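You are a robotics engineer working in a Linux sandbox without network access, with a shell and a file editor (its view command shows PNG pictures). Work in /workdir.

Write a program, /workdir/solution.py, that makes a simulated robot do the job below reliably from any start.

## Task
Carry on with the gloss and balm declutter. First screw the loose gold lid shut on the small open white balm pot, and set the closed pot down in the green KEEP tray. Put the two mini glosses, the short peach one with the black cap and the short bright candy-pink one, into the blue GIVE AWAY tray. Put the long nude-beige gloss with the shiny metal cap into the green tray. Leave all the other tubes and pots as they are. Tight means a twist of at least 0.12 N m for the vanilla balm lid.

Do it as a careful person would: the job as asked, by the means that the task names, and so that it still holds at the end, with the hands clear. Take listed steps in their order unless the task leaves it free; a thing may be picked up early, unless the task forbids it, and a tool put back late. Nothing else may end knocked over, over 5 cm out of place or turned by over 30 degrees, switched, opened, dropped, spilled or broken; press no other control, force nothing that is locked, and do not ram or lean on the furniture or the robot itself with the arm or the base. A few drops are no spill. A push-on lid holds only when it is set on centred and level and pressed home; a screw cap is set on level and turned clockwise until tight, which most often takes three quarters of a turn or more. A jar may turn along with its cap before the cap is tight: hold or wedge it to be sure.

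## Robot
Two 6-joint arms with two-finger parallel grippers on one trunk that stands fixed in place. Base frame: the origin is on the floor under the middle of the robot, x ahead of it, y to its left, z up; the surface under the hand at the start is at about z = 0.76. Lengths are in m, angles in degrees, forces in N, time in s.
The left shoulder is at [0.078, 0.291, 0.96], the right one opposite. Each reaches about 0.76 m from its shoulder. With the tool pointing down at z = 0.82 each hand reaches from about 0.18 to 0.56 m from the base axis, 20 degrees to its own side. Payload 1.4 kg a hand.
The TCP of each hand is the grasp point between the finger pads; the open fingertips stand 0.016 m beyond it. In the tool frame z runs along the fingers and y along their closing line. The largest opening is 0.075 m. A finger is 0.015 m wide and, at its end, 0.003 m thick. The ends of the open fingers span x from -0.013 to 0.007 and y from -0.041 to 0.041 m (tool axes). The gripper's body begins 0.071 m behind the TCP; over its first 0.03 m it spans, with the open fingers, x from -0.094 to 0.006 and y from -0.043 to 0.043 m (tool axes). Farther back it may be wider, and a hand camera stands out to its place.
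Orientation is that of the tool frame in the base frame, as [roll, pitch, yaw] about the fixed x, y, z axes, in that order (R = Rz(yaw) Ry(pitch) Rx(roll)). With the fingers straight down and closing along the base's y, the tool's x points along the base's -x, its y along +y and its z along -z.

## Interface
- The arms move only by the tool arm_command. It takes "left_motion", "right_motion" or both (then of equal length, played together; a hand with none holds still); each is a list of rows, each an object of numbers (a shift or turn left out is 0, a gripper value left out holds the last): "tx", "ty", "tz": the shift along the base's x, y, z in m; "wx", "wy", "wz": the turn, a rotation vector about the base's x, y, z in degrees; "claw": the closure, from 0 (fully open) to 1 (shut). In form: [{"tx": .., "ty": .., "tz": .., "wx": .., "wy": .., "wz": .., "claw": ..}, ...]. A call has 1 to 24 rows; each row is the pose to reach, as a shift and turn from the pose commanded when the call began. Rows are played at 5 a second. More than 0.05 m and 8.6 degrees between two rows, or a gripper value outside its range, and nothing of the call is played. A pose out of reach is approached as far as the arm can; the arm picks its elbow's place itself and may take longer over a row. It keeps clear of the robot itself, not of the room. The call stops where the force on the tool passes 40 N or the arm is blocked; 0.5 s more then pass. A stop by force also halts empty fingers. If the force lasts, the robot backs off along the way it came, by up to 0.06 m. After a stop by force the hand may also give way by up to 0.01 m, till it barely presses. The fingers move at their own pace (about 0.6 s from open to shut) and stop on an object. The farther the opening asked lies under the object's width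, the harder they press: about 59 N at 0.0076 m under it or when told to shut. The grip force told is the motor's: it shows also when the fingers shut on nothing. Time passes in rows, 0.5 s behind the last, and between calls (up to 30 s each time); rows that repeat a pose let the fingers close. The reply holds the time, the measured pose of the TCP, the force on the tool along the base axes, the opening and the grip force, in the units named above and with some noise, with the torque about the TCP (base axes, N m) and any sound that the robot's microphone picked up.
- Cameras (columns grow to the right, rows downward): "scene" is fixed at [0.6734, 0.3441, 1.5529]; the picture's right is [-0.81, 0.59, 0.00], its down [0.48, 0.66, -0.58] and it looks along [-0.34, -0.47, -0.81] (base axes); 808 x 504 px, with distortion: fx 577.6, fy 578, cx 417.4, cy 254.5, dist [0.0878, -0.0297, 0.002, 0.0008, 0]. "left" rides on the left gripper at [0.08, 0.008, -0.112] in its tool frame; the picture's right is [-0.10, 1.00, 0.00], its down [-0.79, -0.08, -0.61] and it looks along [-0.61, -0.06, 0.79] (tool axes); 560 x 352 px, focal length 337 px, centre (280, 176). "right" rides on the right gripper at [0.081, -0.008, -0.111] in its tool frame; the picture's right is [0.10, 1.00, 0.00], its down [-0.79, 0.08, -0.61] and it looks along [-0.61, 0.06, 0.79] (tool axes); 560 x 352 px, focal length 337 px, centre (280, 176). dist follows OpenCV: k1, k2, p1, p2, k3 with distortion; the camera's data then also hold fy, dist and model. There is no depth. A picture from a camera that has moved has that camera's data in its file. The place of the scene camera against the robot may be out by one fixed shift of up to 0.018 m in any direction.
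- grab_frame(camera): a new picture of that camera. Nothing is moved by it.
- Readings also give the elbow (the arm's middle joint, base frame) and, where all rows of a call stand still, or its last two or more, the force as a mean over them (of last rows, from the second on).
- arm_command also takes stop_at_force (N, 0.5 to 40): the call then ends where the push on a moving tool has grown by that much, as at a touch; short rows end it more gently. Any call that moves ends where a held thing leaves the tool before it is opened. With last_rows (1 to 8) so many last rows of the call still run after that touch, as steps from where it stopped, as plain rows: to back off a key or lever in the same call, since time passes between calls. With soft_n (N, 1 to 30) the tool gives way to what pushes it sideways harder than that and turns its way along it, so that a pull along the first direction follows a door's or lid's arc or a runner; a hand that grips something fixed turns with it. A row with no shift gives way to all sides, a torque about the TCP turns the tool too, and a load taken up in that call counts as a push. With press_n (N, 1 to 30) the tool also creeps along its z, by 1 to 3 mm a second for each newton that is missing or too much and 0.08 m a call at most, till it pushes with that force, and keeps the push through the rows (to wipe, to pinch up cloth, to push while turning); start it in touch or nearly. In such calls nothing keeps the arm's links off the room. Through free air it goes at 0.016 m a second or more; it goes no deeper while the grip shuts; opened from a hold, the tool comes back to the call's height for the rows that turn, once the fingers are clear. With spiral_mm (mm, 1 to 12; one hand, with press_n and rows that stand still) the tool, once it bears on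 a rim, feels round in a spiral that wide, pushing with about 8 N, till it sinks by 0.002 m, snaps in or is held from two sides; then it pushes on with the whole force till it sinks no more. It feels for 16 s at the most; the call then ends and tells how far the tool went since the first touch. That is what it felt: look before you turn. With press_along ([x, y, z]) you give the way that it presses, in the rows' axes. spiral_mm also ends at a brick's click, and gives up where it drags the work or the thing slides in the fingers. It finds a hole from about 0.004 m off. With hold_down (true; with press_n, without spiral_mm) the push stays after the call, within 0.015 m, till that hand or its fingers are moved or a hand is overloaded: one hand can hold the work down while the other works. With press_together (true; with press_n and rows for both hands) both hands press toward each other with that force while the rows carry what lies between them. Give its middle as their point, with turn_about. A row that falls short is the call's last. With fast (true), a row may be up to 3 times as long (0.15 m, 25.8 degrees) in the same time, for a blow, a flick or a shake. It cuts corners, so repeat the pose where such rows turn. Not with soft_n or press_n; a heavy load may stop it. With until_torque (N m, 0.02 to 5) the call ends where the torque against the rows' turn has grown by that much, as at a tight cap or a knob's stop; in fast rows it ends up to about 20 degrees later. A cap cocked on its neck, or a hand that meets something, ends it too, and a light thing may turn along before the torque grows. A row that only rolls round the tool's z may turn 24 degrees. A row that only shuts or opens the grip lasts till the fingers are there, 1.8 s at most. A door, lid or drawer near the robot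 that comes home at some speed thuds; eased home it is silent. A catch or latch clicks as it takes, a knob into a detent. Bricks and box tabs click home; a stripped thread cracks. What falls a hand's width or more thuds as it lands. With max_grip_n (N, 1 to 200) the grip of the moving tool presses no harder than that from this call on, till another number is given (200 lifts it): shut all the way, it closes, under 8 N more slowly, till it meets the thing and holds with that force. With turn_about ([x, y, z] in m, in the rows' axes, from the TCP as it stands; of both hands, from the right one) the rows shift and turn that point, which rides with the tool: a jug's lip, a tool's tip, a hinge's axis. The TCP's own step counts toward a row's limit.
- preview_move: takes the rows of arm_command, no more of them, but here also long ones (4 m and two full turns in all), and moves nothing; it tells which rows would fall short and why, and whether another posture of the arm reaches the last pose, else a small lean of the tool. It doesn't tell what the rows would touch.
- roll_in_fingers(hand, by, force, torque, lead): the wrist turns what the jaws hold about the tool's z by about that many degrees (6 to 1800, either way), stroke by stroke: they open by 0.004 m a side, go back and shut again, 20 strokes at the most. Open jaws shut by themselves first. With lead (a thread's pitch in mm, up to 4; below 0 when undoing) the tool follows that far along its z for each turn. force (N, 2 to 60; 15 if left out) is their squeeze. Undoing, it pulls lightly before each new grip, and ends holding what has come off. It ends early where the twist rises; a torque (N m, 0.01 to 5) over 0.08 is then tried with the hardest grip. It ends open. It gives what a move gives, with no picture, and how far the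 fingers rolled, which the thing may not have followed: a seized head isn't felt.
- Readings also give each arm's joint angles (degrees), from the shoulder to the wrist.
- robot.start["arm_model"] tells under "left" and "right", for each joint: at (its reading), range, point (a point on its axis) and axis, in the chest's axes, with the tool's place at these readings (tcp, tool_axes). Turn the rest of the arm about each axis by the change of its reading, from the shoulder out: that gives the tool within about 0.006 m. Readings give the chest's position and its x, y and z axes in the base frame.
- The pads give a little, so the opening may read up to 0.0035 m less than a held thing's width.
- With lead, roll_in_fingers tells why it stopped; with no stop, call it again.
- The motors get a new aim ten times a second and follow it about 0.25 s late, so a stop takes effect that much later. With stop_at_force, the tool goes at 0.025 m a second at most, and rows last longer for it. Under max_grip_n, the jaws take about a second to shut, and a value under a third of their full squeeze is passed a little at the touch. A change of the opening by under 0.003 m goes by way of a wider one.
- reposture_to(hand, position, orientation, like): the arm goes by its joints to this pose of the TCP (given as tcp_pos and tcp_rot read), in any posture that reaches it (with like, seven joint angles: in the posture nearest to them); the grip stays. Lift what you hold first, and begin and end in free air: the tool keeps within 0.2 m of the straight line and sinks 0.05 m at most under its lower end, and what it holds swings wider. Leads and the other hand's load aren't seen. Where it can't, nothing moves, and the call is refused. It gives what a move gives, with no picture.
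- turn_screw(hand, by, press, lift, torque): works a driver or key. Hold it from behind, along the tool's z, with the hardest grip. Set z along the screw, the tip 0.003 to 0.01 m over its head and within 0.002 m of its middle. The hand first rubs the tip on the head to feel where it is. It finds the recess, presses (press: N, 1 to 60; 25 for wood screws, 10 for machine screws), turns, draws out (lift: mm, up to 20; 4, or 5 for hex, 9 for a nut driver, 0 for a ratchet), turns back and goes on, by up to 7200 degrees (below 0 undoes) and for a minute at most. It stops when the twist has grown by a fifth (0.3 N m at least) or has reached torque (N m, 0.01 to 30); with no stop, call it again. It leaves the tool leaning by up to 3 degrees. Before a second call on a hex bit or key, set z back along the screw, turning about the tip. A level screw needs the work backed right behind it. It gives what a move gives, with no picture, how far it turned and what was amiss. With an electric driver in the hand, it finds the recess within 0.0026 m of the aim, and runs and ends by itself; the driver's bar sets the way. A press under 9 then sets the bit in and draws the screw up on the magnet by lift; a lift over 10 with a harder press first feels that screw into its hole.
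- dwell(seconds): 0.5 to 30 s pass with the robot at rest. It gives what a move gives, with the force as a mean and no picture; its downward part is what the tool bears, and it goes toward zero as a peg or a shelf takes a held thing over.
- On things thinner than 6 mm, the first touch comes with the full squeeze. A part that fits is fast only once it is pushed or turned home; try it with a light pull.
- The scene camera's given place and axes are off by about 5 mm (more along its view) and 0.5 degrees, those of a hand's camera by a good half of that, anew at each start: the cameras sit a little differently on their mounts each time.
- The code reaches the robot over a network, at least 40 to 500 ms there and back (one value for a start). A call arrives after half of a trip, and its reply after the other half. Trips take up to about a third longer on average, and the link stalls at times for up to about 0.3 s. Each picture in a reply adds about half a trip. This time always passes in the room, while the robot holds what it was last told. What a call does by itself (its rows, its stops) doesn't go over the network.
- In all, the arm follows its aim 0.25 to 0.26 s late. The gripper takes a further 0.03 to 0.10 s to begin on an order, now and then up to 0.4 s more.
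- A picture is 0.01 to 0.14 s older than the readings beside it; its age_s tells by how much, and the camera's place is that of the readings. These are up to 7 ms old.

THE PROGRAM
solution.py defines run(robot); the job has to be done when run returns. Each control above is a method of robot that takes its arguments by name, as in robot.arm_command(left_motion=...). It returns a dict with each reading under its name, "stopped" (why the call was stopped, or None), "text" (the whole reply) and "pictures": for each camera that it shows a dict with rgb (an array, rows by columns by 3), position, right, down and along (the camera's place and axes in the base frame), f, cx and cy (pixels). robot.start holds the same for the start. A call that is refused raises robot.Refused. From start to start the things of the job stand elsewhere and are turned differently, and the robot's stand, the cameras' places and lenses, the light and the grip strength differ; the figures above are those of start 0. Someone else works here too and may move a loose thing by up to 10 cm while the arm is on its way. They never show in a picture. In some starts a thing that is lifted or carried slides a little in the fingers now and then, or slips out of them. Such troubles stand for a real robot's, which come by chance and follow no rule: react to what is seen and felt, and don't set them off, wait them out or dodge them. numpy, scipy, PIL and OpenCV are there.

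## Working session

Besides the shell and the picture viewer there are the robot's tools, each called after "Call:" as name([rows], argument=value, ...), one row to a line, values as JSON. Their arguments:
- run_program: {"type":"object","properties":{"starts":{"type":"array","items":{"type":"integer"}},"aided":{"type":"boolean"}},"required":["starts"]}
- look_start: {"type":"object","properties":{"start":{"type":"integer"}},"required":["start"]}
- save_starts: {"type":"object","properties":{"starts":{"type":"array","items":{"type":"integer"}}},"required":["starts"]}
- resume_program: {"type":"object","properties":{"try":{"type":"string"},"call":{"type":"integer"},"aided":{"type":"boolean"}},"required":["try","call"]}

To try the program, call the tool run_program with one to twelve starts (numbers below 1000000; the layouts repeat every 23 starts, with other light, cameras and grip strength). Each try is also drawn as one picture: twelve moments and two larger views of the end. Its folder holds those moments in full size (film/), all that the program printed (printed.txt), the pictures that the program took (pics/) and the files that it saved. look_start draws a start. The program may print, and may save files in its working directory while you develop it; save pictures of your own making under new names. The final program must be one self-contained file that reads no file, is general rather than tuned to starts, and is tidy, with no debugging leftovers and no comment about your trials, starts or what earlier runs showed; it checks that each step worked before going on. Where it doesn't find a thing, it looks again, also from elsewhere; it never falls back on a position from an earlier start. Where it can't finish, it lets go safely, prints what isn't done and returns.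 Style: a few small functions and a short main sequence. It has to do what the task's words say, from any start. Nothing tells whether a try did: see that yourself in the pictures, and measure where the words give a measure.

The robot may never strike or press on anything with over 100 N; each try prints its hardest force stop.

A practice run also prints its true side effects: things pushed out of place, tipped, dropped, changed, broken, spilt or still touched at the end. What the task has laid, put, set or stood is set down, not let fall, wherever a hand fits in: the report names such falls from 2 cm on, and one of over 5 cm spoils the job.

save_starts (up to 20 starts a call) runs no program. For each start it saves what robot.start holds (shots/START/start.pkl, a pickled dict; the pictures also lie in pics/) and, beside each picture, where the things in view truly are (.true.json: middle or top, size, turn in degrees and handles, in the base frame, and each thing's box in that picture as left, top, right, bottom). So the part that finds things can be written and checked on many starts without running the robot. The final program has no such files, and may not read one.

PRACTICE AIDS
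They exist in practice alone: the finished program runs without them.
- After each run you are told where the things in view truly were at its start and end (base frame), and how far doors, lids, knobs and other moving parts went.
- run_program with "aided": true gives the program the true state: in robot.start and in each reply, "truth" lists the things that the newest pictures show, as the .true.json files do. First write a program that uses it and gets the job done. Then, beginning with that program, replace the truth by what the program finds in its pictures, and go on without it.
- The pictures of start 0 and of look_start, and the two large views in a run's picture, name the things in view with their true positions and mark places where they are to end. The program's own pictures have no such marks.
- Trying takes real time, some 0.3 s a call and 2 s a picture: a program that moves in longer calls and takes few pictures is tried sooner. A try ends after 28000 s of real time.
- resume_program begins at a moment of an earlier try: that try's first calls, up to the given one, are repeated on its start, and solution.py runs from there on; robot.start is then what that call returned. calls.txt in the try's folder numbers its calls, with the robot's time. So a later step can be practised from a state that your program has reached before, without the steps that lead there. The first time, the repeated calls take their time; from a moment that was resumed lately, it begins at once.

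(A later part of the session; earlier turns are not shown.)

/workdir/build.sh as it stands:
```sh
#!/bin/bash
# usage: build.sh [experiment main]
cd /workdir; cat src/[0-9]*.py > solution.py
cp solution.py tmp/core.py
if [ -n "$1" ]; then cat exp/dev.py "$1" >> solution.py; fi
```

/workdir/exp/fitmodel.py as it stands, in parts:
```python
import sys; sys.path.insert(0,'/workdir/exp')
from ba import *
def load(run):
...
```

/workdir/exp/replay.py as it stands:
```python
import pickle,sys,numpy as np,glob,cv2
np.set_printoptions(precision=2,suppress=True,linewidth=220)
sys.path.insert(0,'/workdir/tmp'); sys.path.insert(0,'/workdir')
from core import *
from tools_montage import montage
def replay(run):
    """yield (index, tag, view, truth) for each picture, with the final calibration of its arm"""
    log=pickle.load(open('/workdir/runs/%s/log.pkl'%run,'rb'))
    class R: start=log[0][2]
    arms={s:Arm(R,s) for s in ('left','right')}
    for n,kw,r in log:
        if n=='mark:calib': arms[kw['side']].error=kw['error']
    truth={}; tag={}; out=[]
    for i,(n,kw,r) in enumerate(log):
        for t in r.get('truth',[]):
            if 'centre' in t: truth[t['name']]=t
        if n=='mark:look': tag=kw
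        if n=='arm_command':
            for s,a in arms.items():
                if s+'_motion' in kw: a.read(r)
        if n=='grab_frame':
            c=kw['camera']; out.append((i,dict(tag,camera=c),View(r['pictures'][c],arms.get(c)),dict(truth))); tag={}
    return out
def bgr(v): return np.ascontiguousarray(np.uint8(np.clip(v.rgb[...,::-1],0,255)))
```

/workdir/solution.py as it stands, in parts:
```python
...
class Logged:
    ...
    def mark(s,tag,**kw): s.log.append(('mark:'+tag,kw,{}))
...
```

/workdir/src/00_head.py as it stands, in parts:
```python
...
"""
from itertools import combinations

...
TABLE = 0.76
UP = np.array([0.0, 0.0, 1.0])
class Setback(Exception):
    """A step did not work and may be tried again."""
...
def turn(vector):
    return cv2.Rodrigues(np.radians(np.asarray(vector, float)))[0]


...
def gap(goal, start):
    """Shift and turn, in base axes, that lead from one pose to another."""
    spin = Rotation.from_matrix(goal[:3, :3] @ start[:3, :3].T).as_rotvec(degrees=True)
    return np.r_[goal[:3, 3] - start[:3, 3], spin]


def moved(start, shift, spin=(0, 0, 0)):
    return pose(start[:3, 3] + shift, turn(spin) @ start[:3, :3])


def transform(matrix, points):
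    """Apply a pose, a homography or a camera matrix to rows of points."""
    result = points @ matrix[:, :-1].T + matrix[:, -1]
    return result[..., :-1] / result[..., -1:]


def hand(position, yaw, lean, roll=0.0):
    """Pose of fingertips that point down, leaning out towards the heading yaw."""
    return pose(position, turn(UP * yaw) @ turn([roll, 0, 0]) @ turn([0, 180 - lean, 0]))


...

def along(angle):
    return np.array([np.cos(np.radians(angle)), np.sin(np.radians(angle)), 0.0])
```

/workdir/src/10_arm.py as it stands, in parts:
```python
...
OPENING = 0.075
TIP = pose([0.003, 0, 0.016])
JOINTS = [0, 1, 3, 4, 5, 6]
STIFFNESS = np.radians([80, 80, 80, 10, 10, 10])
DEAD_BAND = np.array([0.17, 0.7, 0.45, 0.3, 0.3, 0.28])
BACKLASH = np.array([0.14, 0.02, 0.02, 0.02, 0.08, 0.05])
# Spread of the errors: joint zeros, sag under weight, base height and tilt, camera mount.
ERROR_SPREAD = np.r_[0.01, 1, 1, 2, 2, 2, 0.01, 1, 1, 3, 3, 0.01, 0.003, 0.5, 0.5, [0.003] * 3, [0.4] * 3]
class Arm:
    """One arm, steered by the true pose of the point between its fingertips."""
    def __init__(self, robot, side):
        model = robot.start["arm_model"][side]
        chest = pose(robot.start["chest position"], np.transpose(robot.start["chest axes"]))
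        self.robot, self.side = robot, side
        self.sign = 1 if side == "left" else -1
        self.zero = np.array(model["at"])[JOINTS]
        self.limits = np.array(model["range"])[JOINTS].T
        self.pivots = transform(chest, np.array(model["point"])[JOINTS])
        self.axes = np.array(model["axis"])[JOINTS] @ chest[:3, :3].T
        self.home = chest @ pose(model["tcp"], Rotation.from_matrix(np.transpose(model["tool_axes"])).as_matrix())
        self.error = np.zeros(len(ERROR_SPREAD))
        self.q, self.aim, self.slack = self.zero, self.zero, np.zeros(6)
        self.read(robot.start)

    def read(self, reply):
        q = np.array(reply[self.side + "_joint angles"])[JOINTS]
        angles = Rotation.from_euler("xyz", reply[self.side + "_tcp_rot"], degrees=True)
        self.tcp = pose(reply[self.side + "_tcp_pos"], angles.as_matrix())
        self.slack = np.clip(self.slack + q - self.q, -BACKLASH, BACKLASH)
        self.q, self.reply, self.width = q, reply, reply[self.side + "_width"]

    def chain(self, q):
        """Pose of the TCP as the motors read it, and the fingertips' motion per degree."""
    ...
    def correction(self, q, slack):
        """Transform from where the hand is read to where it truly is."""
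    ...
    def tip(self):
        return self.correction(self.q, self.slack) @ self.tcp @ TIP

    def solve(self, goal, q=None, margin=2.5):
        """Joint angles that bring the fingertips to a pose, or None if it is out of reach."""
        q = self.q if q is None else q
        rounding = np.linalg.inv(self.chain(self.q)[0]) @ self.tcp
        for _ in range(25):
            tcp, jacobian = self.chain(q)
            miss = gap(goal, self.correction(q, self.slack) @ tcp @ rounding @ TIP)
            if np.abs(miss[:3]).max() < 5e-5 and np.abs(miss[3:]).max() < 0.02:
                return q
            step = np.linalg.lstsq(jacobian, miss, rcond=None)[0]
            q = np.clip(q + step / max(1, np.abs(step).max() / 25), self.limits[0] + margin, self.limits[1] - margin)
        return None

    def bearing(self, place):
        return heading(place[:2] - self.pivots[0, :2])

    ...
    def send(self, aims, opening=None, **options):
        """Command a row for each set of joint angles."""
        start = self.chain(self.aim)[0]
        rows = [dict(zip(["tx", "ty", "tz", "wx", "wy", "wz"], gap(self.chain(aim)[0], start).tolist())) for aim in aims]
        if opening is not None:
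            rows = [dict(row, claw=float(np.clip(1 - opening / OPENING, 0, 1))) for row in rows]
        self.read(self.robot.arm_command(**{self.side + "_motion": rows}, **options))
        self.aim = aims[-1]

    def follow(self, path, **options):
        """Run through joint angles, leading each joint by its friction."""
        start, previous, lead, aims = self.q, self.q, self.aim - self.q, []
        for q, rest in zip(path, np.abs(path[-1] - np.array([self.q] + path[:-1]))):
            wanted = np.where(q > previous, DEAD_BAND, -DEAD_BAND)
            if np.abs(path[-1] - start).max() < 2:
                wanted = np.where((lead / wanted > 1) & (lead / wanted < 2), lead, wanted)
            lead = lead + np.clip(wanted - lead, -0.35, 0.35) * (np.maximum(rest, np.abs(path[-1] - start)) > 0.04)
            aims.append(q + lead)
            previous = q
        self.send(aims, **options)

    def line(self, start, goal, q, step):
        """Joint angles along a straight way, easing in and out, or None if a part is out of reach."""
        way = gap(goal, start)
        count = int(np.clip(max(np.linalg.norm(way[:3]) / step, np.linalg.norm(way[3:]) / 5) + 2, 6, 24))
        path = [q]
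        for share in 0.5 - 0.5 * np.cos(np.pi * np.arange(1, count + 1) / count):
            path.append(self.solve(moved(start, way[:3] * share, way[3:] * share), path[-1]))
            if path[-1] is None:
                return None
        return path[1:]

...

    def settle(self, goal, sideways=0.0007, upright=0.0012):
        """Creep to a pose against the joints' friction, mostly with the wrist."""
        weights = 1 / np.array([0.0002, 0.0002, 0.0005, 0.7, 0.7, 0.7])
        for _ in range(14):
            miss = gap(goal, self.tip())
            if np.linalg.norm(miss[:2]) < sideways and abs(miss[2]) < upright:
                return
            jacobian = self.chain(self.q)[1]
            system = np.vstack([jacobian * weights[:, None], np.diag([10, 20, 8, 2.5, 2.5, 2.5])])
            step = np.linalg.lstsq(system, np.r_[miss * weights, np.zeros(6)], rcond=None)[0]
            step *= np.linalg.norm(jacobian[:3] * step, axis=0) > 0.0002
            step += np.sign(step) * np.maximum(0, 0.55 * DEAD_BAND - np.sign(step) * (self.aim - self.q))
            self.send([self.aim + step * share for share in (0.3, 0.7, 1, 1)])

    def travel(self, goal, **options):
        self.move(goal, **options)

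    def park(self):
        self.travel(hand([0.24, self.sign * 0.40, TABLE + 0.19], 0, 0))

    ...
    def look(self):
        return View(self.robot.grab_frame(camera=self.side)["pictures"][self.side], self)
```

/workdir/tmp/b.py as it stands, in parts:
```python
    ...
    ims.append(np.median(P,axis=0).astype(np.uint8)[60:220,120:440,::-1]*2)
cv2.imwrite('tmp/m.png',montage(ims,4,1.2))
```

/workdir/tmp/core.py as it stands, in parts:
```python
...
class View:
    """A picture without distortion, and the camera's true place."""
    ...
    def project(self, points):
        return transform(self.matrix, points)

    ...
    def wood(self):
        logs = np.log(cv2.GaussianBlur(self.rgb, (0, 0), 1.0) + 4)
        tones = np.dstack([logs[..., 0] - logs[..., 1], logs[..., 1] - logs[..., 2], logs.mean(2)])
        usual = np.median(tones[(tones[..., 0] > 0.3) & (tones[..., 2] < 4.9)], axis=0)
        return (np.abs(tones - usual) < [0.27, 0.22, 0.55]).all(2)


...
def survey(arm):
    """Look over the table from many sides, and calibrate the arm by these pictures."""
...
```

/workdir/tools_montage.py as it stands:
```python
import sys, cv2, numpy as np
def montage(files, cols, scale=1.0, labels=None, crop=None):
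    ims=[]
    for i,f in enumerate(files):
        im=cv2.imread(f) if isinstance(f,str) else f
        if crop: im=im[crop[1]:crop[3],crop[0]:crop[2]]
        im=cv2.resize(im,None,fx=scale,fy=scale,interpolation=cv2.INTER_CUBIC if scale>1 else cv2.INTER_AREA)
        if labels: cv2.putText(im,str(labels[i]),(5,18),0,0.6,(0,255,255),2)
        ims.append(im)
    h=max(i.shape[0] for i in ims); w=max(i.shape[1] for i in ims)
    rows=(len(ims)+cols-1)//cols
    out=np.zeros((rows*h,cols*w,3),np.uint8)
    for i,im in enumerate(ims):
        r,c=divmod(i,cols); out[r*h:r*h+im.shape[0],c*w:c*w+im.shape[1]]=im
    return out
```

```bash
cd /workdir; python3 - <<'EOF'
import re
s=open('src/10_arm.py').read()
a=s.index("    def solve(self"); b=s.index("    def bearing(self")
s=s[:a]+'''    def solve(self, goal, q=None, margin=1.0):
        """Joint angles that bring the fingertips to a pose, or None if it is out of reach."""
        q = self.q if q is None else q
        rounding = np.linalg.inv(self.chain(self.q)[0]) @ self.tcp
        low, high = self.limits[0] + margin * MARGIN, self.limits[1] - margin * MARGIN
        for _ in range(20):
            tcp, jacobian = self.chain(q)
            miss = gap(goal, self.correction(q, self.slack) @ tcp @ rounding @ TIP)
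            if np.abs(miss[:3]).max() < 5e-5 and np.abs(miss[3:]).max() < 0.02:
                return q
            step = np.linalg.lstsq(jacobian, miss, rcond=None)[0]
            q = np.clip(q + step / max(1, np.abs(step).max() / 25), low, high)
        return None

    def reaches(self, *goals):
        return all(self.solve(goal, self.zero, margin=4) is not None for goal in goals)

'''+s[b:]
s=s.replace('''        self.limits = np.array(model["range"])[JOINTS].T
''','''        self.limits = np.array(model["range"])[JOINTS].T
        self.limits[0, 2] = LEAST_ELBOW
''')
s=s.replace('''JOINTS = [0, 1, 3, 4, 5, 6]
''','''JOINTS = [0, 1, 3, 4, 5, 6]
CRUISE = TABLE + 0.045
LEAST_ELBOW = 26  # a straighter arm sways
MARGIN = np.array([2, 2, 3.5, 1.5, 2, 2])
''')
a=s.index("        self.read(self.robot.arm_command("); b=s.index("    def follow(")
s=s[:a]+'''        self.read(self.robot.arm_command(**{self.side + "_motion": rows}, **options))
        self.aim = aims[-1]
        trouble = self.reply["stopped"] or next((key for key in self.reply if "out of reach" in key), None)
        if trouble:
            self.relax()
            raise Setback(trouble)

    def relax(self):
        """Make the commanded pose the measured one."""
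        self.aim = self.q
        with suppress(self.robot.Refused):
            self.read(self.robot.reposture_to(hand=self.side, position=self.reply[self.side + "_tcp_pos"],
                                              orientation=self.reply[self.side + "_tcp_rot"],
                                              like=self.reply[self.side + "_joint angles"]))

'''+s[b:]
a=s.index("    def line(self"); b=s.index("    def settle(")
s=s[:a]+'''    def posture(self, tip):
        """Place, yaw, lean and roll of the fingertips, with the yaw on the wrist's own side."""
        yaw, roll, pitch = Rotation.from_matrix(tip[:3, :3] @ turn([0, 180, 0])).as_euler("ZXY", degrees=True)
        return np.r_[tip[:3, 3], nearest(yaw, self.bearing(tip[:3, 3]), 360), -pitch, roll]

    def move(self, goal, step=0.025, **options):
        """Go straight to a pose, easing in and out."""
        start, end, q = self.posture(self.tip()), self.posture(goal), self.solve(goal)
        if q is None:
            raise Setback("a pose is out of reach")
        rows = max(np.linalg.norm((end - start)[:3]) / step, (np.abs(q - self.q) / [4, 3, 4, 4.5, 4.5, 4.5]).max(),
                   np.linalg.norm(gap(goal, self.tip())[3:]) / 4.5)
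        legs = int(rows / 22) + 1
        count = max(6, int(rows / legs) + 3)
        path = [self.q]
        for share in np.add.outer(range(legs), 0.5 - 0.5 * np.cos(np.pi * np.arange(1, count + 1) / count)).flat:
            x, y, z, *angles = start + (end - start) * share / legs
            path.append(self.solve(hand([x, y, z], *angles), path[-1], margin=0.5))
            if path[-1] is None:
                raise Setback("the way is out of reach")
        for leg in range(legs):
            self.follow(path[1 + leg * count:1 + (leg + 1) * count], **options)

'''+s[b:]
a=s.index("    def travel(self"); b=s.index("    def park(")
s=s[:a]+'''    def rise(self):
        if self.tip()[2, 3] < CRUISE - 0.008:
            self.move(lifted(self.tip(), CRUISE), step=0.008)

    def travel(self, goal, **options):
        """Go to a pose at or above cruising height, drawing the hand in on the way if need be."""
        self.rise()
        try:
            self.move(goal, **options)
        except Setback as setback:
            if "way is out of reach" not in str(setback):
                raise
            bearing = self.bearing((self.tip() + goal)[:3, 3] / 2)
            self.move(lifted(hand(self.pivots[0] + 0.42 * along(bearing), bearing, 15), goal[2, 3]), **options)
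            self.move(goal)

'''+s[b:]
open('src/10_arm.py','w').write(s)
s=open('src/00_head.py').read()
s=s.replace("from itertools","from contextlib import suppress\nfrom itertools")
s=s.replace('''def transform(''','''def lifted(start, z):
    return moved(start, UP * (z - start[2, 3]))


def transform(''')
s=s.replace('''def along(''','''def nearest(angle, target, period):
    return target + (angle - target + period / 2) % period - period / 2


def along(''')
open('src/00_head.py','w').write(s)
EOF
cat > tmp/m.py <<'EOF'
def tpos(T,n): return np.r_[T[n]['centre'][:2],TABLE]
def best(a,p,yaw,rolls=(0,)):
    for roll in rolls:
      for lean in range(0,41,2) if len(rolls)==1 else (0,):
            if a.reaches(*[hand(p+UP*h,yaw,lean,roll) for h in (0.003,0.047)]): return yaw,lean,roll
@logged
def run(robot):
    arms={s:Arm(robot,s) for s in ['left','right']}; T=robot.truth
    for a in arms.values(): a.park()
    robot.mark('look',what='scene'); robot.grab_frame(camera='scene')
    def looks(a,what,p,yaw,hs,w=OPENING,rolls=(0,)):
        b=best(a,p,yaw,rolls)
        if b is None: print('no reach',what); return
        for h in hs:
            g=hand(p+UP*h,*b)
            (a.travel if h==hs[0] else a.move)(g,opening=w); robot.mark('look',what=what,side=a.side,h=h); a.look()
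            print(what,b[1:],np.round(gap(a.tip(),g)[:3]*1000),end='; ')
    for s,a in arms.items():
        survey(a); robot.mark('calib',side=s,error=a.error)
        if s=='left':
            p=tpos(T,'peach mini lip gloss')+[0.008,0.01,0] if 'peach mini lip gloss' in T else tpos(T,'vanilla balm lid')+[0.078,0.213,0]
            looks(a,'minis',p,-39,[0.045,0.026])
            p=tpos(T,'give away tray'); looks(a,'give',p,nearest(T['give away tray']['yaw']+90,a.bearing(p),180),[0.045],0.06)
            p=tpos(T,'vanilla balm pot'); looks(a,'pot',p,a.bearing(p),[0.045,0.028])
        else:
            p=tpos(T,'nude lip gloss')+[0,-0.015,0]; looks(a,'nude',p,96,[0.045,0.026],0.04,(0,-5,-10,-15,-20))
            p=tpos(T,'keep tray'); looks(a,'keep',p,nearest(T['keep tray']['yaw'],a.bearing(p),180),[0.045],0.02)
            p=tpos(T,'vanilla balm lid'); looks(a,'lid',p,a.bearing(p),[0.045,0.02])
        a.park()
EOF
cat exp/lidlib.py tmp/m.py > tmp/e.py; ./build.sh tmp/e.py
```

```text
(no output)
```

Call:
run_program(starts=[1,4,6,8,11,16,25,41], aided=true)

```text
start 1: the program ran to its end; ended at 147 s after 68 calls; force stops 0; side effects: none; picture: runs/016_start1/film.png
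truly, at the start (base frame, m): vanilla balm pot middle [0.512, 0.024, 0.768], turned 26.0 degrees; keep tray top [0.367, -0.081, 0.764], turned 145.0 degrees; peach mini lip gloss middle [0.59, 0.113, 0.767], turned -39.0 degrees; give away tray middle [0.368, 0.193, 0.774], turned 72.0 degrees; pink mini lip gloss middle [0.601, 0.103, 0.766], turned -39.0 degrees; nude lip gloss middle [0.529, -0.215, 0.767], turned -174.0 degrees; keep tray middle [0.367, -0.081, 0.774], turned 145.0 degrees; vanilla balm lid middle [0.52, -0.09, 0.764], turned -90.0 degrees; nude lip gloss wand middle [0.531, -0.234, 0.767], turned -174.0 degrees; clear lip gloss middle [0.604, -0.202, 0.767], turned 176.0 degrees; slim cherry lipstick middle [0.62, -0.096, 0.766], turned -22.0 degrees; clear lip gloss wand middle [0.603, -0.221, 0.767], turned 176.0 degrees; coral lip gloss wand middle [0.619, -0.214, 0.767], turned -4.0 degrees; peach mini lip gloss wand middle [0.6, 0.125, 0.767], turned -39.0 degrees; coral lip gloss middle [0.617, -0.232, 0.767], turned -4.0 degrees; pink mini lip gloss wand middle [0.609, 0.113, 0.766], turned -39.0 degrees
truly, at the end (base frame, m): vanilla balm pot middle [0.512, 0.024, 0.768], turned 26.0 degrees; keep tray top [0.394, -0.016, 0.764], turned 148.0 degrees; peach mini lip gloss middle [0.59, 0.113, 0.767], turned -39.0 degrees; give away tray middle [0.368, 0.193, 0.774], turned 72.0 degrees; pink mini lip gloss middle [0.601, 0.103, 0.766], turned -39.0 degrees; nude lip gloss middle [0.529, -0.215, 0.767], turned -174.0 degrees; keep tray middle [0.394, -0.016, 0.774], turned 148.0 degrees; glass of water middle [0.5, -0.6, 0.806], turned -90.0 degrees; nude lip gloss wand middle [0.531, -0.234, 0.767], turned -174.0 degrees;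 swatch tile middle [0.58, 0.405, 0.763], turned -87.0 degrees; makeup brush middle [0.56, -0.49, 0.776], turned -10.0 degrees; clear lip gloss wand middle [0.603, -0.221, 0.767], turned 176.0 degrees
minis (24, 0) [ 0. -4.  2.]; minis (24, 0) [-0. -1. -0.]; give (0, 0) [-1.  3. -1.]; pot (16, 0) [-0.  0.  1.]; pot (16, 0) [-0. -0.  0.]; nude (0, 0) [-2.  3. -2.]; nude (0, 0) [-1.  0. -1.]; keep (0, 0) [ 1. -2. -2.]; lid (10, 0) [-2.  3.  0.]; lid (10, 0) [-1. -0. -0.];

start 4: the program ran to its end; ended at 142 s after 67 calls; force stops 0; side effects: none; picture: runs/016_start4/film.png
truly, at the start (base frame, m): vanilla balm pot middle [0.462, 0.095, 0.768], turned 161.0 degrees; keep tray top [0.293, -0.134, 0.764], turned -153.0 degrees; peach mini lip gloss middle [0.59, 0.213, 0.767], turned -39.0 degrees; give away tray middle [0.33, 0.171, 0.774], turned -4.0 degrees; pink mini lip gloss middle [0.601, 0.203, 0.766], turned -39.0 degrees; nude lip gloss middle [0.529, -0.115, 0.767], turned -174.0 degrees; keep tray middle [0.293, -0.134, 0.774], turned -153.0 degrees; nude lip gloss wand middle [0.531, -0.134, 0.767], turned -174.0 degrees; vanilla balm lid middle [0.52, 0.01, 0.764], turned -90.0 degrees; clear lip gloss wand middle [0.603, -0.121, 0.767], turned 176.0 degrees; clear lip gloss middle [0.604, -0.102, 0.767], turned 176.0 degrees; coral lip gloss middle [0.617, -0.132, 0.767], turned -4.0 degrees; coral lip gloss wand middle [0.619, -0.114, 0.767], turned -4.0 degrees; slim cherry lipstick middle [0.62, 0.004, 0.766], turned -22.0 degrees; orchid shimmer lip gloss middle [0.675, -0.121, 0.771], turned -14.0 degrees; peach mini lip gloss wand middle [0.6, 0.225, 0.767], turned -39.0 degrees
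truly, at the end (base frame, m): vanilla balm pot middle [0.458, 0.018, 0.768], turned 160.0 degrees; keep tray top [0.293, -0.134, 0.764], turned -153.0 degrees; peach mini lip gloss middle [0.59, 0.213, 0.767], turned -39.0 degrees; give away tray middle [0.33, 0.171, 0.774], turned -4.0 degrees; pink mini lip gloss middle [0.601, 0.203, 0.766], turned -39.0 degrees; nude lip gloss middle [0.529, -0.115, 0.767], turned -174.0 degrees; keep tray middle [0.293, -0.134, 0.774], turned -153.0 degrees; glass of water middle [0.5, -0.5, 0.806], turned -90.0 degrees; makeup brush middle [0.56, -0.39, 0.776], turned -10.0 degrees; nude lip gloss wand middle [0.531, -0.134, 0.767], turned -174.0 degrees; swatch tile middle [0.58, 0.505, 0.763], turned -87.0 degrees
minis (20, 0) [-1. -1. -0.]; minis (20, 0) [-0. -0. -1.]; give (0, 0) [ 2.  1. -1.]; pot (6, 0) [-0.  2.  1.]; pot (6, 0) [-0.  1.  1.]; nude (0, -5) [-3.  2. -1.]; nude (0, -5) [-1.  0. -0.]; keep (0, 0) [ 0. -2.  0.]; lid (20, 0) [1. 0. 2.]; lid (20, 0) [-1. -0. -2.];

start 6: the program ran to its end; ended at 143 s after 70 calls; force stops 0; side effects: none; picture: runs/016_start6/film.png
truly, at the start (base frame, m): vanilla balm pot middle [0.522, 0.19, 0.768], turned 137.0 degrees; keep tray top [0.386, -0.098, 0.764], turned -35.0 degrees; peach mini lip gloss middle [0.59, 0.213, 0.767], turned -39.0 degrees; give away tray middle [0.381, 0.347, 0.774], turned 1.0 degrees; pink mini lip gloss middle [0.601, 0.203, 0.766], turned -39.0 degrees; nude lip gloss middle [0.529, -0.115, 0.767], turned -174.0 degrees; keep tray middle [0.386, -0.098, 0.774], turned -35.0 degrees; vanilla balm lid middle [0.52, 0.01, 0.764], turned -90.0 degrees; peach mini lip gloss wand middle [0.6, 0.225, 0.767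], turned -39.0 degrees; nude lip gloss wand middle [0.531, -0.134, 0.767], turned -174.0 degrees; pink mini lip gloss wand middle [0.609, 0.213, 0.766], turned -39.0 degrees; dusty rose lip gloss middle [0.619, 0.203, 0.767], turned -40.0 degrees; plum lip gloss middle [0.627, 0.189, 0.767], turned -40.0 degrees; pearl lip oil middle [0.636, 0.158, 0.769], turned -40.0 degrees; dusty rose lip gloss wand middle [0.63, 0.216, 0.767], turned -40.0 degrees; slim lilac lip gloss middle [0.641, 0.186, 0.765], turned -41.0 degrees
truly, at the end (base frame, m): vanilla balm pot middle [0.571, 0.13, 0.768], turned 136.0 degrees; keep tray top [0.386, -0.098, 0.764], turned -35.0 degrees; peach mini lip gloss middle [0.59, 0.213, 0.767], turned -39.0 degrees; give away tray middle [0.381, 0.347, 0.774], turned 1.0 degrees; pink mini lip gloss middle [0.601, 0.203, 0.766], turned -39.0 degrees; nude lip gloss middle [0.529, -0.115, 0.767], turned -174.0 degrees; keep tray middle [0.386, -0.098, 0.774], turned -35.0 degrees; glass of water middle [0.5, -0.5, 0.806], turned -90.0 degrees; makeup brush middle [0.56, -0.39, 0.776], turned -10.0 degrees; swatch tile middle [0.58, 0.505, 0.763], turned -87.0 degrees; nude lip gloss wand middle [0.531, -0.134, 0.767], turned -174.0 degrees
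minis (20, 0) [-0. -2.  2.]; minis (20, 0) [-0. -1. -1.]; give (0, 0) [ 1. -0. -0.]; pot (18, 0) [1. 2. 0.]; pot (18, 0) [-0.  1. -1.]; nude (0, -5) [-2.  3. -1.]; nude (0, -5) [-2.  0. -1.]; keep (0, 0) [-0. -1. -1.]; lid (20, 0) [ 2. -7.  0.]; lid (20, 0) [-0. -1. -0.];

start 8: the program ran to its end; ended at 149 s after 67 calls; force stops 0; side effects: none; picture: runs/016_start8/film.png
truly, at the start (base frame, m): vanilla balm pot middle [0.475, 0.1, 0.768], turned 133.0 degrees; keep tray top [0.382, -0.086, 0.764], turned 108.0 degrees; peach mini lip gloss middle [0.59, 0.213, 0.767], turned -39.0 degrees; give away tray middle [0.297, 0.181, 0.774], turned 19.0 degrees; pink mini lip gloss middle [0.601, 0.204, 0.766], turned -39.0 degrees; nude lip gloss middle [0.529, -0.115, 0.767], turned -174.0 degrees; keep tray middle [0.382, -0.086, 0.774], turned 108.0 degrees; vanilla balm lid middle [0.52, 0.01, 0.764], turned -90.0 degrees; nude lip gloss wand middle [0.531, -0.134, 0.767], turned -174.0 degrees; clear lip gloss middle [0.604, -0.102, 0.767], turned 176.0 degrees; clear lip gloss wand middle [0.603, -0.121, 0.767], turned 176.0 degrees; coral lip gloss wand middle [0.619, -0.113, 0.767], turned -4.0 degrees; coral lip gloss middle [0.617, -0.132, 0.767], turned -4.0 degrees; peach mini lip gloss wand middle [0.6, 0.225, 0.767], turned -39.0 degrees; slim cherry lipstick middle [0.62, 0.004, 0.766], turned -22.0 degrees; dusty rose lip gloss middle [0.619, 0.203, 0.767], turned -40.0 degrees
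truly, at the end (base frame, m): vanilla balm pot middle [0.475, 0.1, 0.768], turned 133.0 degrees; keep tray top [0.382, -0.086, 0.764], turned 108.0 degrees; peach mini lip gloss middle [0.59, 0.213, 0.767], turned -39.0 degrees; give away tray middle [0.297, 0.181, 0.774], turned 19.0 degrees; pink mini lip gloss middle [0.601, 0.204, 0.766], turned -39.0 degrees; nude lip gloss middle [0.529, -0.115, 0.767], turned -174.0 degrees; keep tray middle [0.382, -0.086, 0.774], turned 108.0 degrees; glass of water middle [0.5, -0.5, 0.806], turned -90.0 degrees; makeup brush middle [0.56, -0.39, 0.776], turned -10.0 degrees; swatch tile middle [0.58, 0.505, 0.763], turned -87.0 degrees; nude lip gloss wand middle [0.531, -0.134, 0.767], turned -174.0 degrees; peach mini lip gloss wand middle [0.6, 0.225, 0.767], turned -39.0 degrees
minis (20, 0) [ 3. -1.  1.]; minis (20, 0) [-3.  0. -6.]; give (0, 0) [-0.  1. -1.]; pot (0, 0) [-1. -1.  1.]; pot (0, 0) [-1.  2. -2.]; nude (0, -5) [-2.  5. -2.]; nude (0, -5) [1. 1. 0.]; keep (0, 0) [ 1. -2. -0.]; lid (20, 0) [-2.  3.  1.]; lid (20, 0) [-2. -0. -2.];

start 11: the program ran to its end; ended at 166 s after 67 calls; force stops 0; side effects: none; picture: runs/016_start11/film.png
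truly, at the start (base frame, m): vanilla balm pot middle [0.51, 0.09, 0.768], turned -22.0 degrees; keep tray top [0.33, -0.218, 0.764], turned 171.0 degrees; peach mini lip gloss middle [0.59, 0.163, 0.767], turned -39.0 degrees; give away tray middle [0.327, 0.087, 0.774], turned 158.0 degrees; pink mini lip gloss middle [0.601, 0.153, 0.766], turned -39.0 degrees; nude lip gloss middle [0.529, -0.165, 0.767], turned -174.0 degrees; keep tray middle [0.33, -0.218, 0.774], turned 171.0 degrees; vanilla balm lid middle [0.52, -0.04, 0.764], turned -90.0 degrees; nude lip gloss wand middle [0.531, -0.184, 0.767], turned -174.0 degrees; clear lip gloss middle [0.604, -0.152, 0.767], turned 176.0 degrees; clear lip gloss wand middle [0.603, -0.171, 0.767], turned 176.0 degrees; coral lip gloss middle [0.617, -0.182, 0.767], turned -4.0 degrees; coral lip gloss wand middle [0.619, -0.164, 0.767], turned -4.0 degrees; slim cherry lipstick middle [0.62, -0.046, 0.766], turned -22.0 degrees; peach mini lip gloss wand middle [0.6, 0.175, 0.767], turned -39.0 degrees; dusty rose lip gloss middle [0.619, 0.153, 0.767], turned -40.0 degrees
truly, at the end (base frame, m): vanilla balm pot middle [0.51, 0.09, 0.768], turned -22.0 degrees; keep tray top [0.33, -0.218, 0.764], turned 171.0 degrees; peach mini lip gloss middle [0.59, 0.163, 0.767], turned -39.0 degrees; give away tray middle [0.327, 0.087, 0.774], turned 158.0 degrees; pink mini lip gloss middle [0.601, 0.153, 0.766], turned -39.0 degrees; nude lip gloss middle [0.529, -0.165, 0.767], turned -174.0 degrees; keep tray middle [0.33, -0.218, 0.774], turned 171.0 degrees; glass of water middle [0.5, -0.55, 0.806], turned -90.0 degrees; makeup brush middle [0.56, -0.44, 0.776], turned -10.0 degrees; nude lip gloss wand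 middle [0.531, -0.184, 0.767], turned -174.0 degrees; swatch tile middle [0.58, 0.455, 0.763], turned -87.0 degrees
minis (22, 0) [-1. -2. -1.]; minis (22, 0) [-0.  1. -0.]; give (0, 0) [1. 1. 0.]; pot (8, 0) [-1. -1.  0.]; pot (8, 0) [-1.  1. -0.]; nude (0, 0) [ 1.  5. -1.]; nude (0, 0) [-1.  0. -1.]; keep (0, 0) [-1. -1. -0.]; lid (16, 0) [ 1. -3.  1.]; lid (16, 0) [-1. -0.  0.];

start 16: the program ran to its end; ended at 148 s after 67 calls; force stops 0; side effects: none; picture: runs/016_start16/film.png
truly, at the start (base frame, m): vanilla balm pot middle [0.567, 0.13, 0.768], turned 69.0 degrees; keep tray top [0.317, -0.056, 0.764], turned 119.0 degrees; peach mini lip gloss middle [0.59, 0.213, 0.767], turned -39.0 degrees; give away tray middle [0.386, 0.332, 0.774], turned 48.0 degrees; pink mini lip gloss middle [0.601, 0.204, 0.766], turned -39.0 degrees; nude lip gloss middle [0.529, -0.115, 0.767], turned -174.0 degrees; keep tray middle [0.317, -0.056, 0.774], turned 119.0 degrees; vanilla balm lid middle [0.52, 0.01, 0.764], turned -90.0 degrees; nude lip gloss wand middle [0.531, -0.134, 0.767], turned -174.0 degrees; peach mini lip gloss wand middle [0.6, 0.225, 0.767], turned -39.0 degrees; dusty rose lip gloss middle [0.619, 0.203, 0.767], turned -40.0 degrees; pink mini lip gloss wand middle [0.609, 0.213, 0.766], turned -39.0 degrees; plum lip gloss middle [0.627, 0.189, 0.767], turned -40.0 degrees; pearl lip oil middle [0.636, 0.158, 0.769], turned -40.0 degrees; clear lip gloss middle [0.604, -0.102, 0.767], turned 176.0 degrees; slim lilac lip gloss middle [0.641, 0.186, 0.765], turned -41.0 degrees
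truly, at the end (base frame, m): vanilla balm pot middle [0.567, 0.13, 0.768], turned 69.0 degrees; keep tray top [0.317, -0.056, 0.764], turned 119.0 degrees; peach mini lip gloss middle [0.59, 0.213, 0.767], turned -39.0 degrees; give away tray middle [0.386, 0.332, 0.774], turned 48.0 degrees; pink mini lip gloss middle [0.601, 0.204, 0.766], turned -39.0 degrees; nude lip gloss middle [0.529, -0.115, 0.767], turned -174.0 degrees; keep tray middle [0.317, -0.056, 0.774], turned 119.0 degrees; glass of water middle [0.5, -0.5, 0.806], turned -90.0 degrees; makeup brush middle [0.56, -0.39, 0.776], turned -10.0 degrees; swatch tile middle [0.58, 0.505, 0.763], turned -87.0 degrees; nude lip gloss wand middle [0.531, -0.134, 0.767], turned -174.0 degrees; peach mini lip gloss wand middle [0.6, 0.225, 0.767], turned -39.0 degrees
minis (20, 0) [-2. -2. -1.]; minis (20, 0) [-1. -0.  1.]; give (0, 0) [-1. -2. -1.]; pot (16, 0) [1. 4. 2.]; pot (16, 0) [-1.  0. -0.]; nude (0, -5) [-0.  4. -0.]; nude (0, -5) [-2. -1. -2.]; keep (0, 0) [ 1. -2. -1.]; lid (20, 0) [-3.  2.  1.]; lid (20, 0) [ 1. -0. -0.];

start 25: the program ran to its end; ended at 148 s after 70 calls; force stops 0; side effects: none; picture: runs/016_start25/film.png
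truly, at the start (base frame, m): vanilla balm pot middle [0.521, -0.005, 0.768], turned 75.0 degrees; keep tray top [0.422, -0.151, 0.764], turned 133.0 degrees; peach mini lip gloss middle [0.64, 0.113, 0.767], turned -39.0 degrees; give away tray middle [0.364, 0.206, 0.774], turned 159.0 degrees; pink mini lip gloss middle [0.651, 0.103, 0.766], turned -39.0 degrees; nude lip gloss middle [0.579, -0.215, 0.767], turned -174.0 degrees; keep tray middle [0.422, -0.151, 0.774], turned 133.0 degrees; vanilla balm lid middle [0.57, -0.09, 0.764], turned -90.0 degrees; nude lip gloss wand middle [0.581, -0.234, 0.767], turned -174.0 degrees; peach mini lip gloss wand middle [0.65, 0.125, 0.767], turned -39.0 degrees; clear lip gloss middle [0.654, -0.202, 0.767], turned 176.0 degrees; clear lip gloss wand middle [0.653, -0.221, 0.767], turned 176.0 degrees; pink mini lip gloss wand middle [0.659, 0.113, 0.766], turned -39.0 degrees; dusty rose lip gloss middle [0.669, 0.103, 0.767], turned -40.0 degrees; coral lip gloss wand middle [0.669, -0.214, 0.767], turned -4.0 degrees; plum lip gloss middle [0.677, 0.088, 0.767], turned -40.0 degrees
truly, at the end (base frame, m): vanilla balm pot middle [0.521, -0.005, 0.768], turned 75.0 degrees; keep tray top [0.422, -0.151, 0.764], turned 133.0 degrees; peach mini lip gloss middle [0.64, 0.113, 0.767], turned -39.0 degrees; give away tray middle [0.364, 0.206, 0.774], turned 159.0 degrees; pink mini lip gloss middle [0.651, 0.103, 0.766], turned -39.0 degrees; nude lip gloss middle [0.579, -0.215, 0.767], turned -174.0 degrees; keep tray middle [0.422, -0.151, 0.774], turned 133.0 degrees; glass of water middle [0.55, -0.6, 0.806], turned -90.0 degrees; nude lip gloss wand middle [0.581, -0.234, 0.767], turned -174.0 degrees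; swatch tile middle [0.63, 0.405, 0.763], turned -87.0 degrees; makeup brush middle [0.61, -0.49, 0.776], turned -10.0 degrees
minis (36, 0) [ 2. -3.  3.]; minis (36, 0) [-1. -0. -2.]; give (0, 0) [ 1.  0. -1.]; pot (20, 0) [ 2.  2. -0.]; pot (20, 0) [1. 1. 1.]; nude (0, -5) [2. 2. 2.]; nude (0, -5) [-1. -0. -4.]; keep (0, 0) [ 0. -2. -2.]; lid (20, 0) [ 3. -1.  1.]; lid (20, 0) [-2. -1. -6.];

start 41: the program ran to its end; ended at 140 s after 68 calls; force stops 0; side effects: none; picture: runs/016_start41/film.png
truly, at the start (base frame, m): vanilla balm pot middle [0.526, 0.171, 0.768], turned -41.0 degrees; keep tray top [0.318, -0.018, 0.764], turned -171.0 degrees; peach mini lip gloss middle [0.59, 0.163, 0.767], turned -39.0 degrees; give away tray middle [0.402, 0.21, 0.774], turned 110.0 degrees; pink mini lip gloss middle [0.601, 0.153, 0.766], turned -39.0 degrees; nude lip gloss middle [0.529, -0.165, 0.767], turned -174.0 degrees; keep tray middle [0.318, -0.018, 0.774], turned -171.0 degrees; vanilla balm lid middle [0.52, -0.04, 0.764], turned -90.0 degrees; peach mini lip gloss wand middle [0.6, 0.175, 0.767], turned -39.0 degrees; pink mini lip gloss wand middle [0.609, 0.163, 0.766], turned -39.0 degrees; dusty rose lip gloss middle [0.619, 0.153, 0.767], turned -40.0 degrees; nude lip gloss wand middle [0.531, -0.184, 0.767], turned -174.0 degrees; plum lip gloss middle [0.627, 0.139, 0.767], turned -40.0 degrees; dusty rose lip gloss wand middle [0.63, 0.166, 0.767], turned -40.0 degrees; slim lilac lip gloss middle [0.641, 0.136, 0.765], turned -41.0 degrees; plum lip gloss wand middle [0.638, 0.151, 0.767], turned -40.0 degrees
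truly, at the end (base frame, m): vanilla balm pot middle [0.526, 0.171, 0.768], turned -41.0 degrees; keep tray top [0.326, -0.085, 0.764], turned -174.0 degrees; peach mini lip gloss middle [0.59, 0.163, 0.767], turned -39.0 degrees; give away tray middle [0.402, 0.21, 0.774], turned 110.0 degrees; pink mini lip gloss middle [0.601, 0.153, 0.766], turned -39.0 degrees; nude lip gloss middle [0.529, -0.165, 0.767], turned -174.0 degrees; keep tray middle [0.326, -0.085, 0.774], turned -174.0 degrees; swatch tile middle [0.58, 0.455, 0.763], turned -87.0 degrees; makeup brush middle [0.56, -0.44, 0.776], turned -10.0 degrees; nude lip gloss wand middle [0.531, -0.184, 0.767], turned -174.0 degrees; peach mini lip gloss wand middle [0.6, 0.175, 0.767], turned -39.0 degrees
minis (22, 0) [ 0. -3.  0.]; minis (22, 0) [-2. -2. -2.]; give (0, 0) [-1. -1. -2.]; pot (6, 0) [1. 2. 0.]; pot (6, 0) [-3.  3. -9.]; nude (0, 0) [0. 5. 1.]; nude (0, 0) [-1.  0.  0.]; keep (0, 0) [ 0. -2. -1.]; lid (16, 0) [-4.  2.  0.]; lid (16, 0) [-1.  1.  1.];
```

```bash
cd /workdir; cat > tmp/a.py <<'EOF'
sys=__import__('sys'); sys.path.insert(0,'exp')
from replay import *
for run,side,what in [('016_start41','left','pot'),('016_start8','left','minis'),('016_start25','right','lid'),('016_start6','right','lid')]:
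    log=pickle.load(open('runs/%s/log.pkl'%run,'rb'))
    class R: start=log[0][2]
    a=Arm(R,side); cmd=a.chain(a.aim)[0]
    idx=[i for i,(n,kw,r) in enumerate(log) if n=='mark:look' and kw['what']==what]
    print(run,what)
    def ik(c,q):
        for _ in range(30):
            t,J=a.chain(q); s=np.linalg.solve(J,gap(c@TIP,t@TIP)); q=q+s/max(1,abs(s).max()/10)
        return q
    for i,(n,kw,rep) in enumerate(log):
        if n=='arm_command' and side+'_motion' in kw:
            c0=cmd; q0=a.q; a.read(rep)
            rows=[moved(c0,[r['tx'],r['ty'],r['tz']],[r['wx'],r['wy'],r['wz']]) for r in kw[side+'_motion']]; cmd=rows[-1]
            if idx[0]-2<=i<=idx[-1]:
                if i==idx[-1]-1:
                    for c in rows: print('      row',ik(c,a.q))
                print('  ',i,len(rows),'t',rep['time'],'q',a.q,'aim-q',ik(cmd,a.q)-a.q,rep[side+'_force'])
        if n=='grab_frame' and idx[0]<=i<=idx[-1]+1:
            v=View(rep['pictures'][side],a); print('      cam',(np.linalg.inv(v.tcp)@v.given)[:3,3]*1000,[k for k in rep if k not in('pictures','truth')])
EOF
python3 tmp/a.py
```

```text
016_start41 pot
   34 15 t 61.4 q [15.3 61.9 44.9 60.3 89.5 -5.4] aim-q [ 0.15  0.34  0.25 -0.16 -0.43 -0.23] [-14.2, 5.4, -0.1]
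      cam [  78.86    7.13 -112.47] ['stopped', 'text', 'taken']
      row [15.49 61.88 45.62 59.73 89.19 -5.69]
      row [15.54 62.29 46.23 59.04 89.18 -5.7 ]
      row [15.62 62.71 47.07 58.11 89.17 -5.72]
      row [15.69 62.82 47.86 57.19 89.15 -5.74]
      row [15.74 62.9  48.41 56.53 89.14 -5.75]
      row [15.76 62.92 48.63 56.28 89.13 -5.76]
   37 6 t 63.4 q [15.5 63.1 48.8 56.2 89.3 -5.6] aim-q [ 0.26 -0.18 -0.17  0.08 -0.17 -0.16] [4.6, -0.5, 0.1]
      cam [  79.85    6.72 -111.69] ['stopped', 'text', 'taken']
016_start8 minis
   24 12 t 53.6 q [  7.2  63.4  43.3  52.8  79.4 -31.3] aim-q [-0.14  0.32  0.4  -0.21  0.09  0.49] [-14.0, 1.0, -0.6]
      cam [  79.35    6.49 -111.63] ['stopped', 'text', 'taken']
      row [  7.02  64.07  44.05  52.23  79.13 -31.  ]
      row [  6.99  64.18  44.74  51.56  79.04 -30.96]
      row [  6.94  64.3   45.67  50.64  78.99 -30.9 ]
      row [  6.9   64.44  46.53  49.76  78.93 -30.84]
      row [  6.86  64.57  47.13  49.13  78.88 -30.8 ]
      row [  6.85  64.61  47.37  48.89  78.87 -30.78]
   27 6 t 55.9 q [  7.   64.1  47.9  48.7  79.3 -31.1] aim-q [-0.15  0.51 -0.53  0.19 -0.43  0.32] [2.9, 0.0, 1.2]
      cam [  79.89    6.46 -111.65] ['stopped', 'text', 'taken']
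016_start25 lid
   75 18 t 136.9 q [22.4 64.5 41.2 50.3 89.7  1.5] aim-q [-0.06  0.15  0.89 -0.32 -0.44 -0.29] [-8.8, -3.4, -1.1]
      cam [  79.6    -7.06 -112.53] ['stopped', 'text', 'taken']
      row [22.58 64.28 42.17 49.6  89.39  1.21]
      row [22.6  64.68 43.07 48.61 89.35  1.18]
      row [22.63 65.12 44.35 47.27 89.3   1.13]
      row [22.66 65.48 45.53 45.99 89.25  1.09]
      row [22.68 65.62 46.33 45.08 89.21  1.06]
      row [22.69 65.67 46.63 44.75 89.2   1.05]
   78 6 t 139.2 q [22.5 65.8 45.9 45.3 89.5  1. ] aim-q [ 0.19 -0.13  0.73 -0.55 -0.3   0.05] [10.8, 4.7, -0.4]
      cam [  80.55   -6.87 -111.77] ['stopped', 'text', 'taken']
016_start6 lid
   75 18 t 132.2 q [33.4 65.1 40.8 55.9 89.8  2.2] aim-q [ 0.14  0.8  -0.58  0.01 -0.3  -0.26] [-14.7, -8.8, -1.6]
      cam [  78.4    -7.16 -112.01] ['stopped', 'text', 'taken']
      row [33.62 65.85 40.86 55.24 89.49  1.91]
      row [33.74 66.02 41.92 54.31 89.47  1.9 ]
      row [33.92 66.3  43.14 53.06 89.44  1.88]
      row [34.09 66.63 43.94 51.86 89.41  1.86]
      row [34.22 66.9  44.47 51.02 89.38  1.85]
      row [34.26 66.99 44.67 50.7  89.37  1.84]
   78 6 t 134.1 q [34.  66.5 44.  51.3 89.6  2. ] aim-q [ 0.26  0.49  0.67 -0.6  -0.23 -0.16] [0.2, -1.2, 1.7]
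      cam [  78.74   -7.35 -112.26] ['stopped', 'text', 'taken']
```

```bash
cd /workdir; cat > tmp/a.py <<'EOF'
sys=__import__('sys'); sys.path.insert(0,'exp')
from replay import *
import os
runs=sorted(d for d in os.listdir('runs') if d[:3] in('014','016'))
D=[]
for run in runs:
    for i,tag,v,T in replay(run):
        if v.arm and v.q[2]<30: continue
        D.append((run,i,tag,v,T))
def slim(v):
    v.rgb=np.uint8(np.clip(v.rgb,0,255)); return v
ims=[]
for what in ['minis','nude','pot','lid']:
    seen=set()
    for run,i,tag,v,T in D:
        if tag.get('what')==what and tag['h']<0.035 and run not in seen and run[:3]=='016':
            seen.add(run); w=np.median(v.rgb[v.wood()],axis=0); 
            if what=='minis': print(run,w)
            n=v.rgb/w*[100,58,48]
            ims.append(np.uint8(np.clip(n[30:230,180:380,::-1],0,255)))
cv2.imwrite('tmp/m.png',montage(ims,8,1.0))
EOF
python3 tmp/a.py
```

```text
016_start1 [78. 48. 40.]
016_start11 [89. 57. 49.]
016_start16 [93. 55. 44.]
016_start25 [105.  63.  52.]
016_start4 [83. 52. 44.]
016_start41 [72. 44. 35.]
016_start6 [97. 58. 46.]
016_start8 [97. 62. 51.]
```

View /workdir/tmp/m.png

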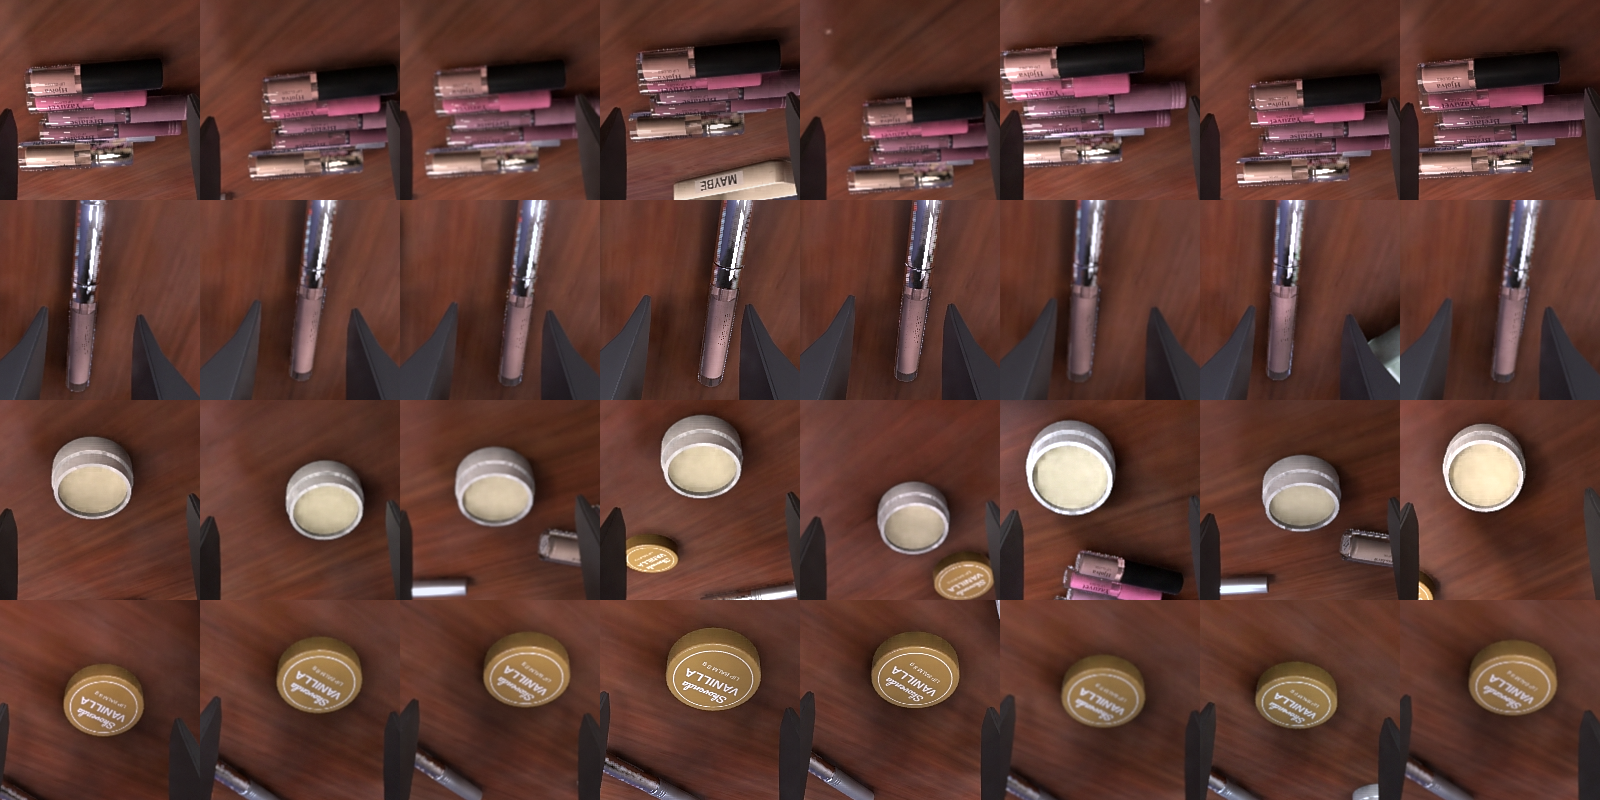

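```bash
cd /workdir; cat > exp/data.py <<'EOF'
import sys; sys.path.insert(0,'/workdir/exp')
from replay import *
import os
def dataset(prefixes=('014','016')):
    for run in sorted(d for d in os.listdir('/workdir/runs') if d[:3] in prefixes):
        if not os.path.exists('/workdir/runs/%s/log.pkl'%run): continue
        yield run,[(i,tag,v,T) for i,tag,v,T in replay(run) if not(v.arm and v.q[2]<30)]
EOF
cat > tmp/a.py <<'EOF'
sys=__import__('sys'); sys.path.insert(0,'exp')
from data import *
FINGER=np.array([[x,y,z] for z,xs,ys in [(0.017,(-0.005,0.007),(-0.0005,0.004)),(-0.06,(-0.06,0.008),(-0.002,0.026))] for x in xs for y in ys])
ims=[]
for run,D in dataset(('016',)):
    for i,tag,v,T in D:
        if tag.get('what') in('give','keep','nude','lid','minis','pot') and tag['h']>0.04:
            im=np.uint8(np.clip(bgr(v)*1.6,0,255))
            for s in(1,-1):
                p=v.project(transform(v.tool,(FINGER+[0,v.width/2,0])*[1,s,1]))
                cv2.polylines(im,[cv2.convexHull(np.int32(p))],True,(0,255,0))
            ims.append(im)
    break
cv2.imwrite('tmp/m.png',montage(ims,3,1.0))
EOF
python3 tmp/a.py
```

```text
(no output)
```

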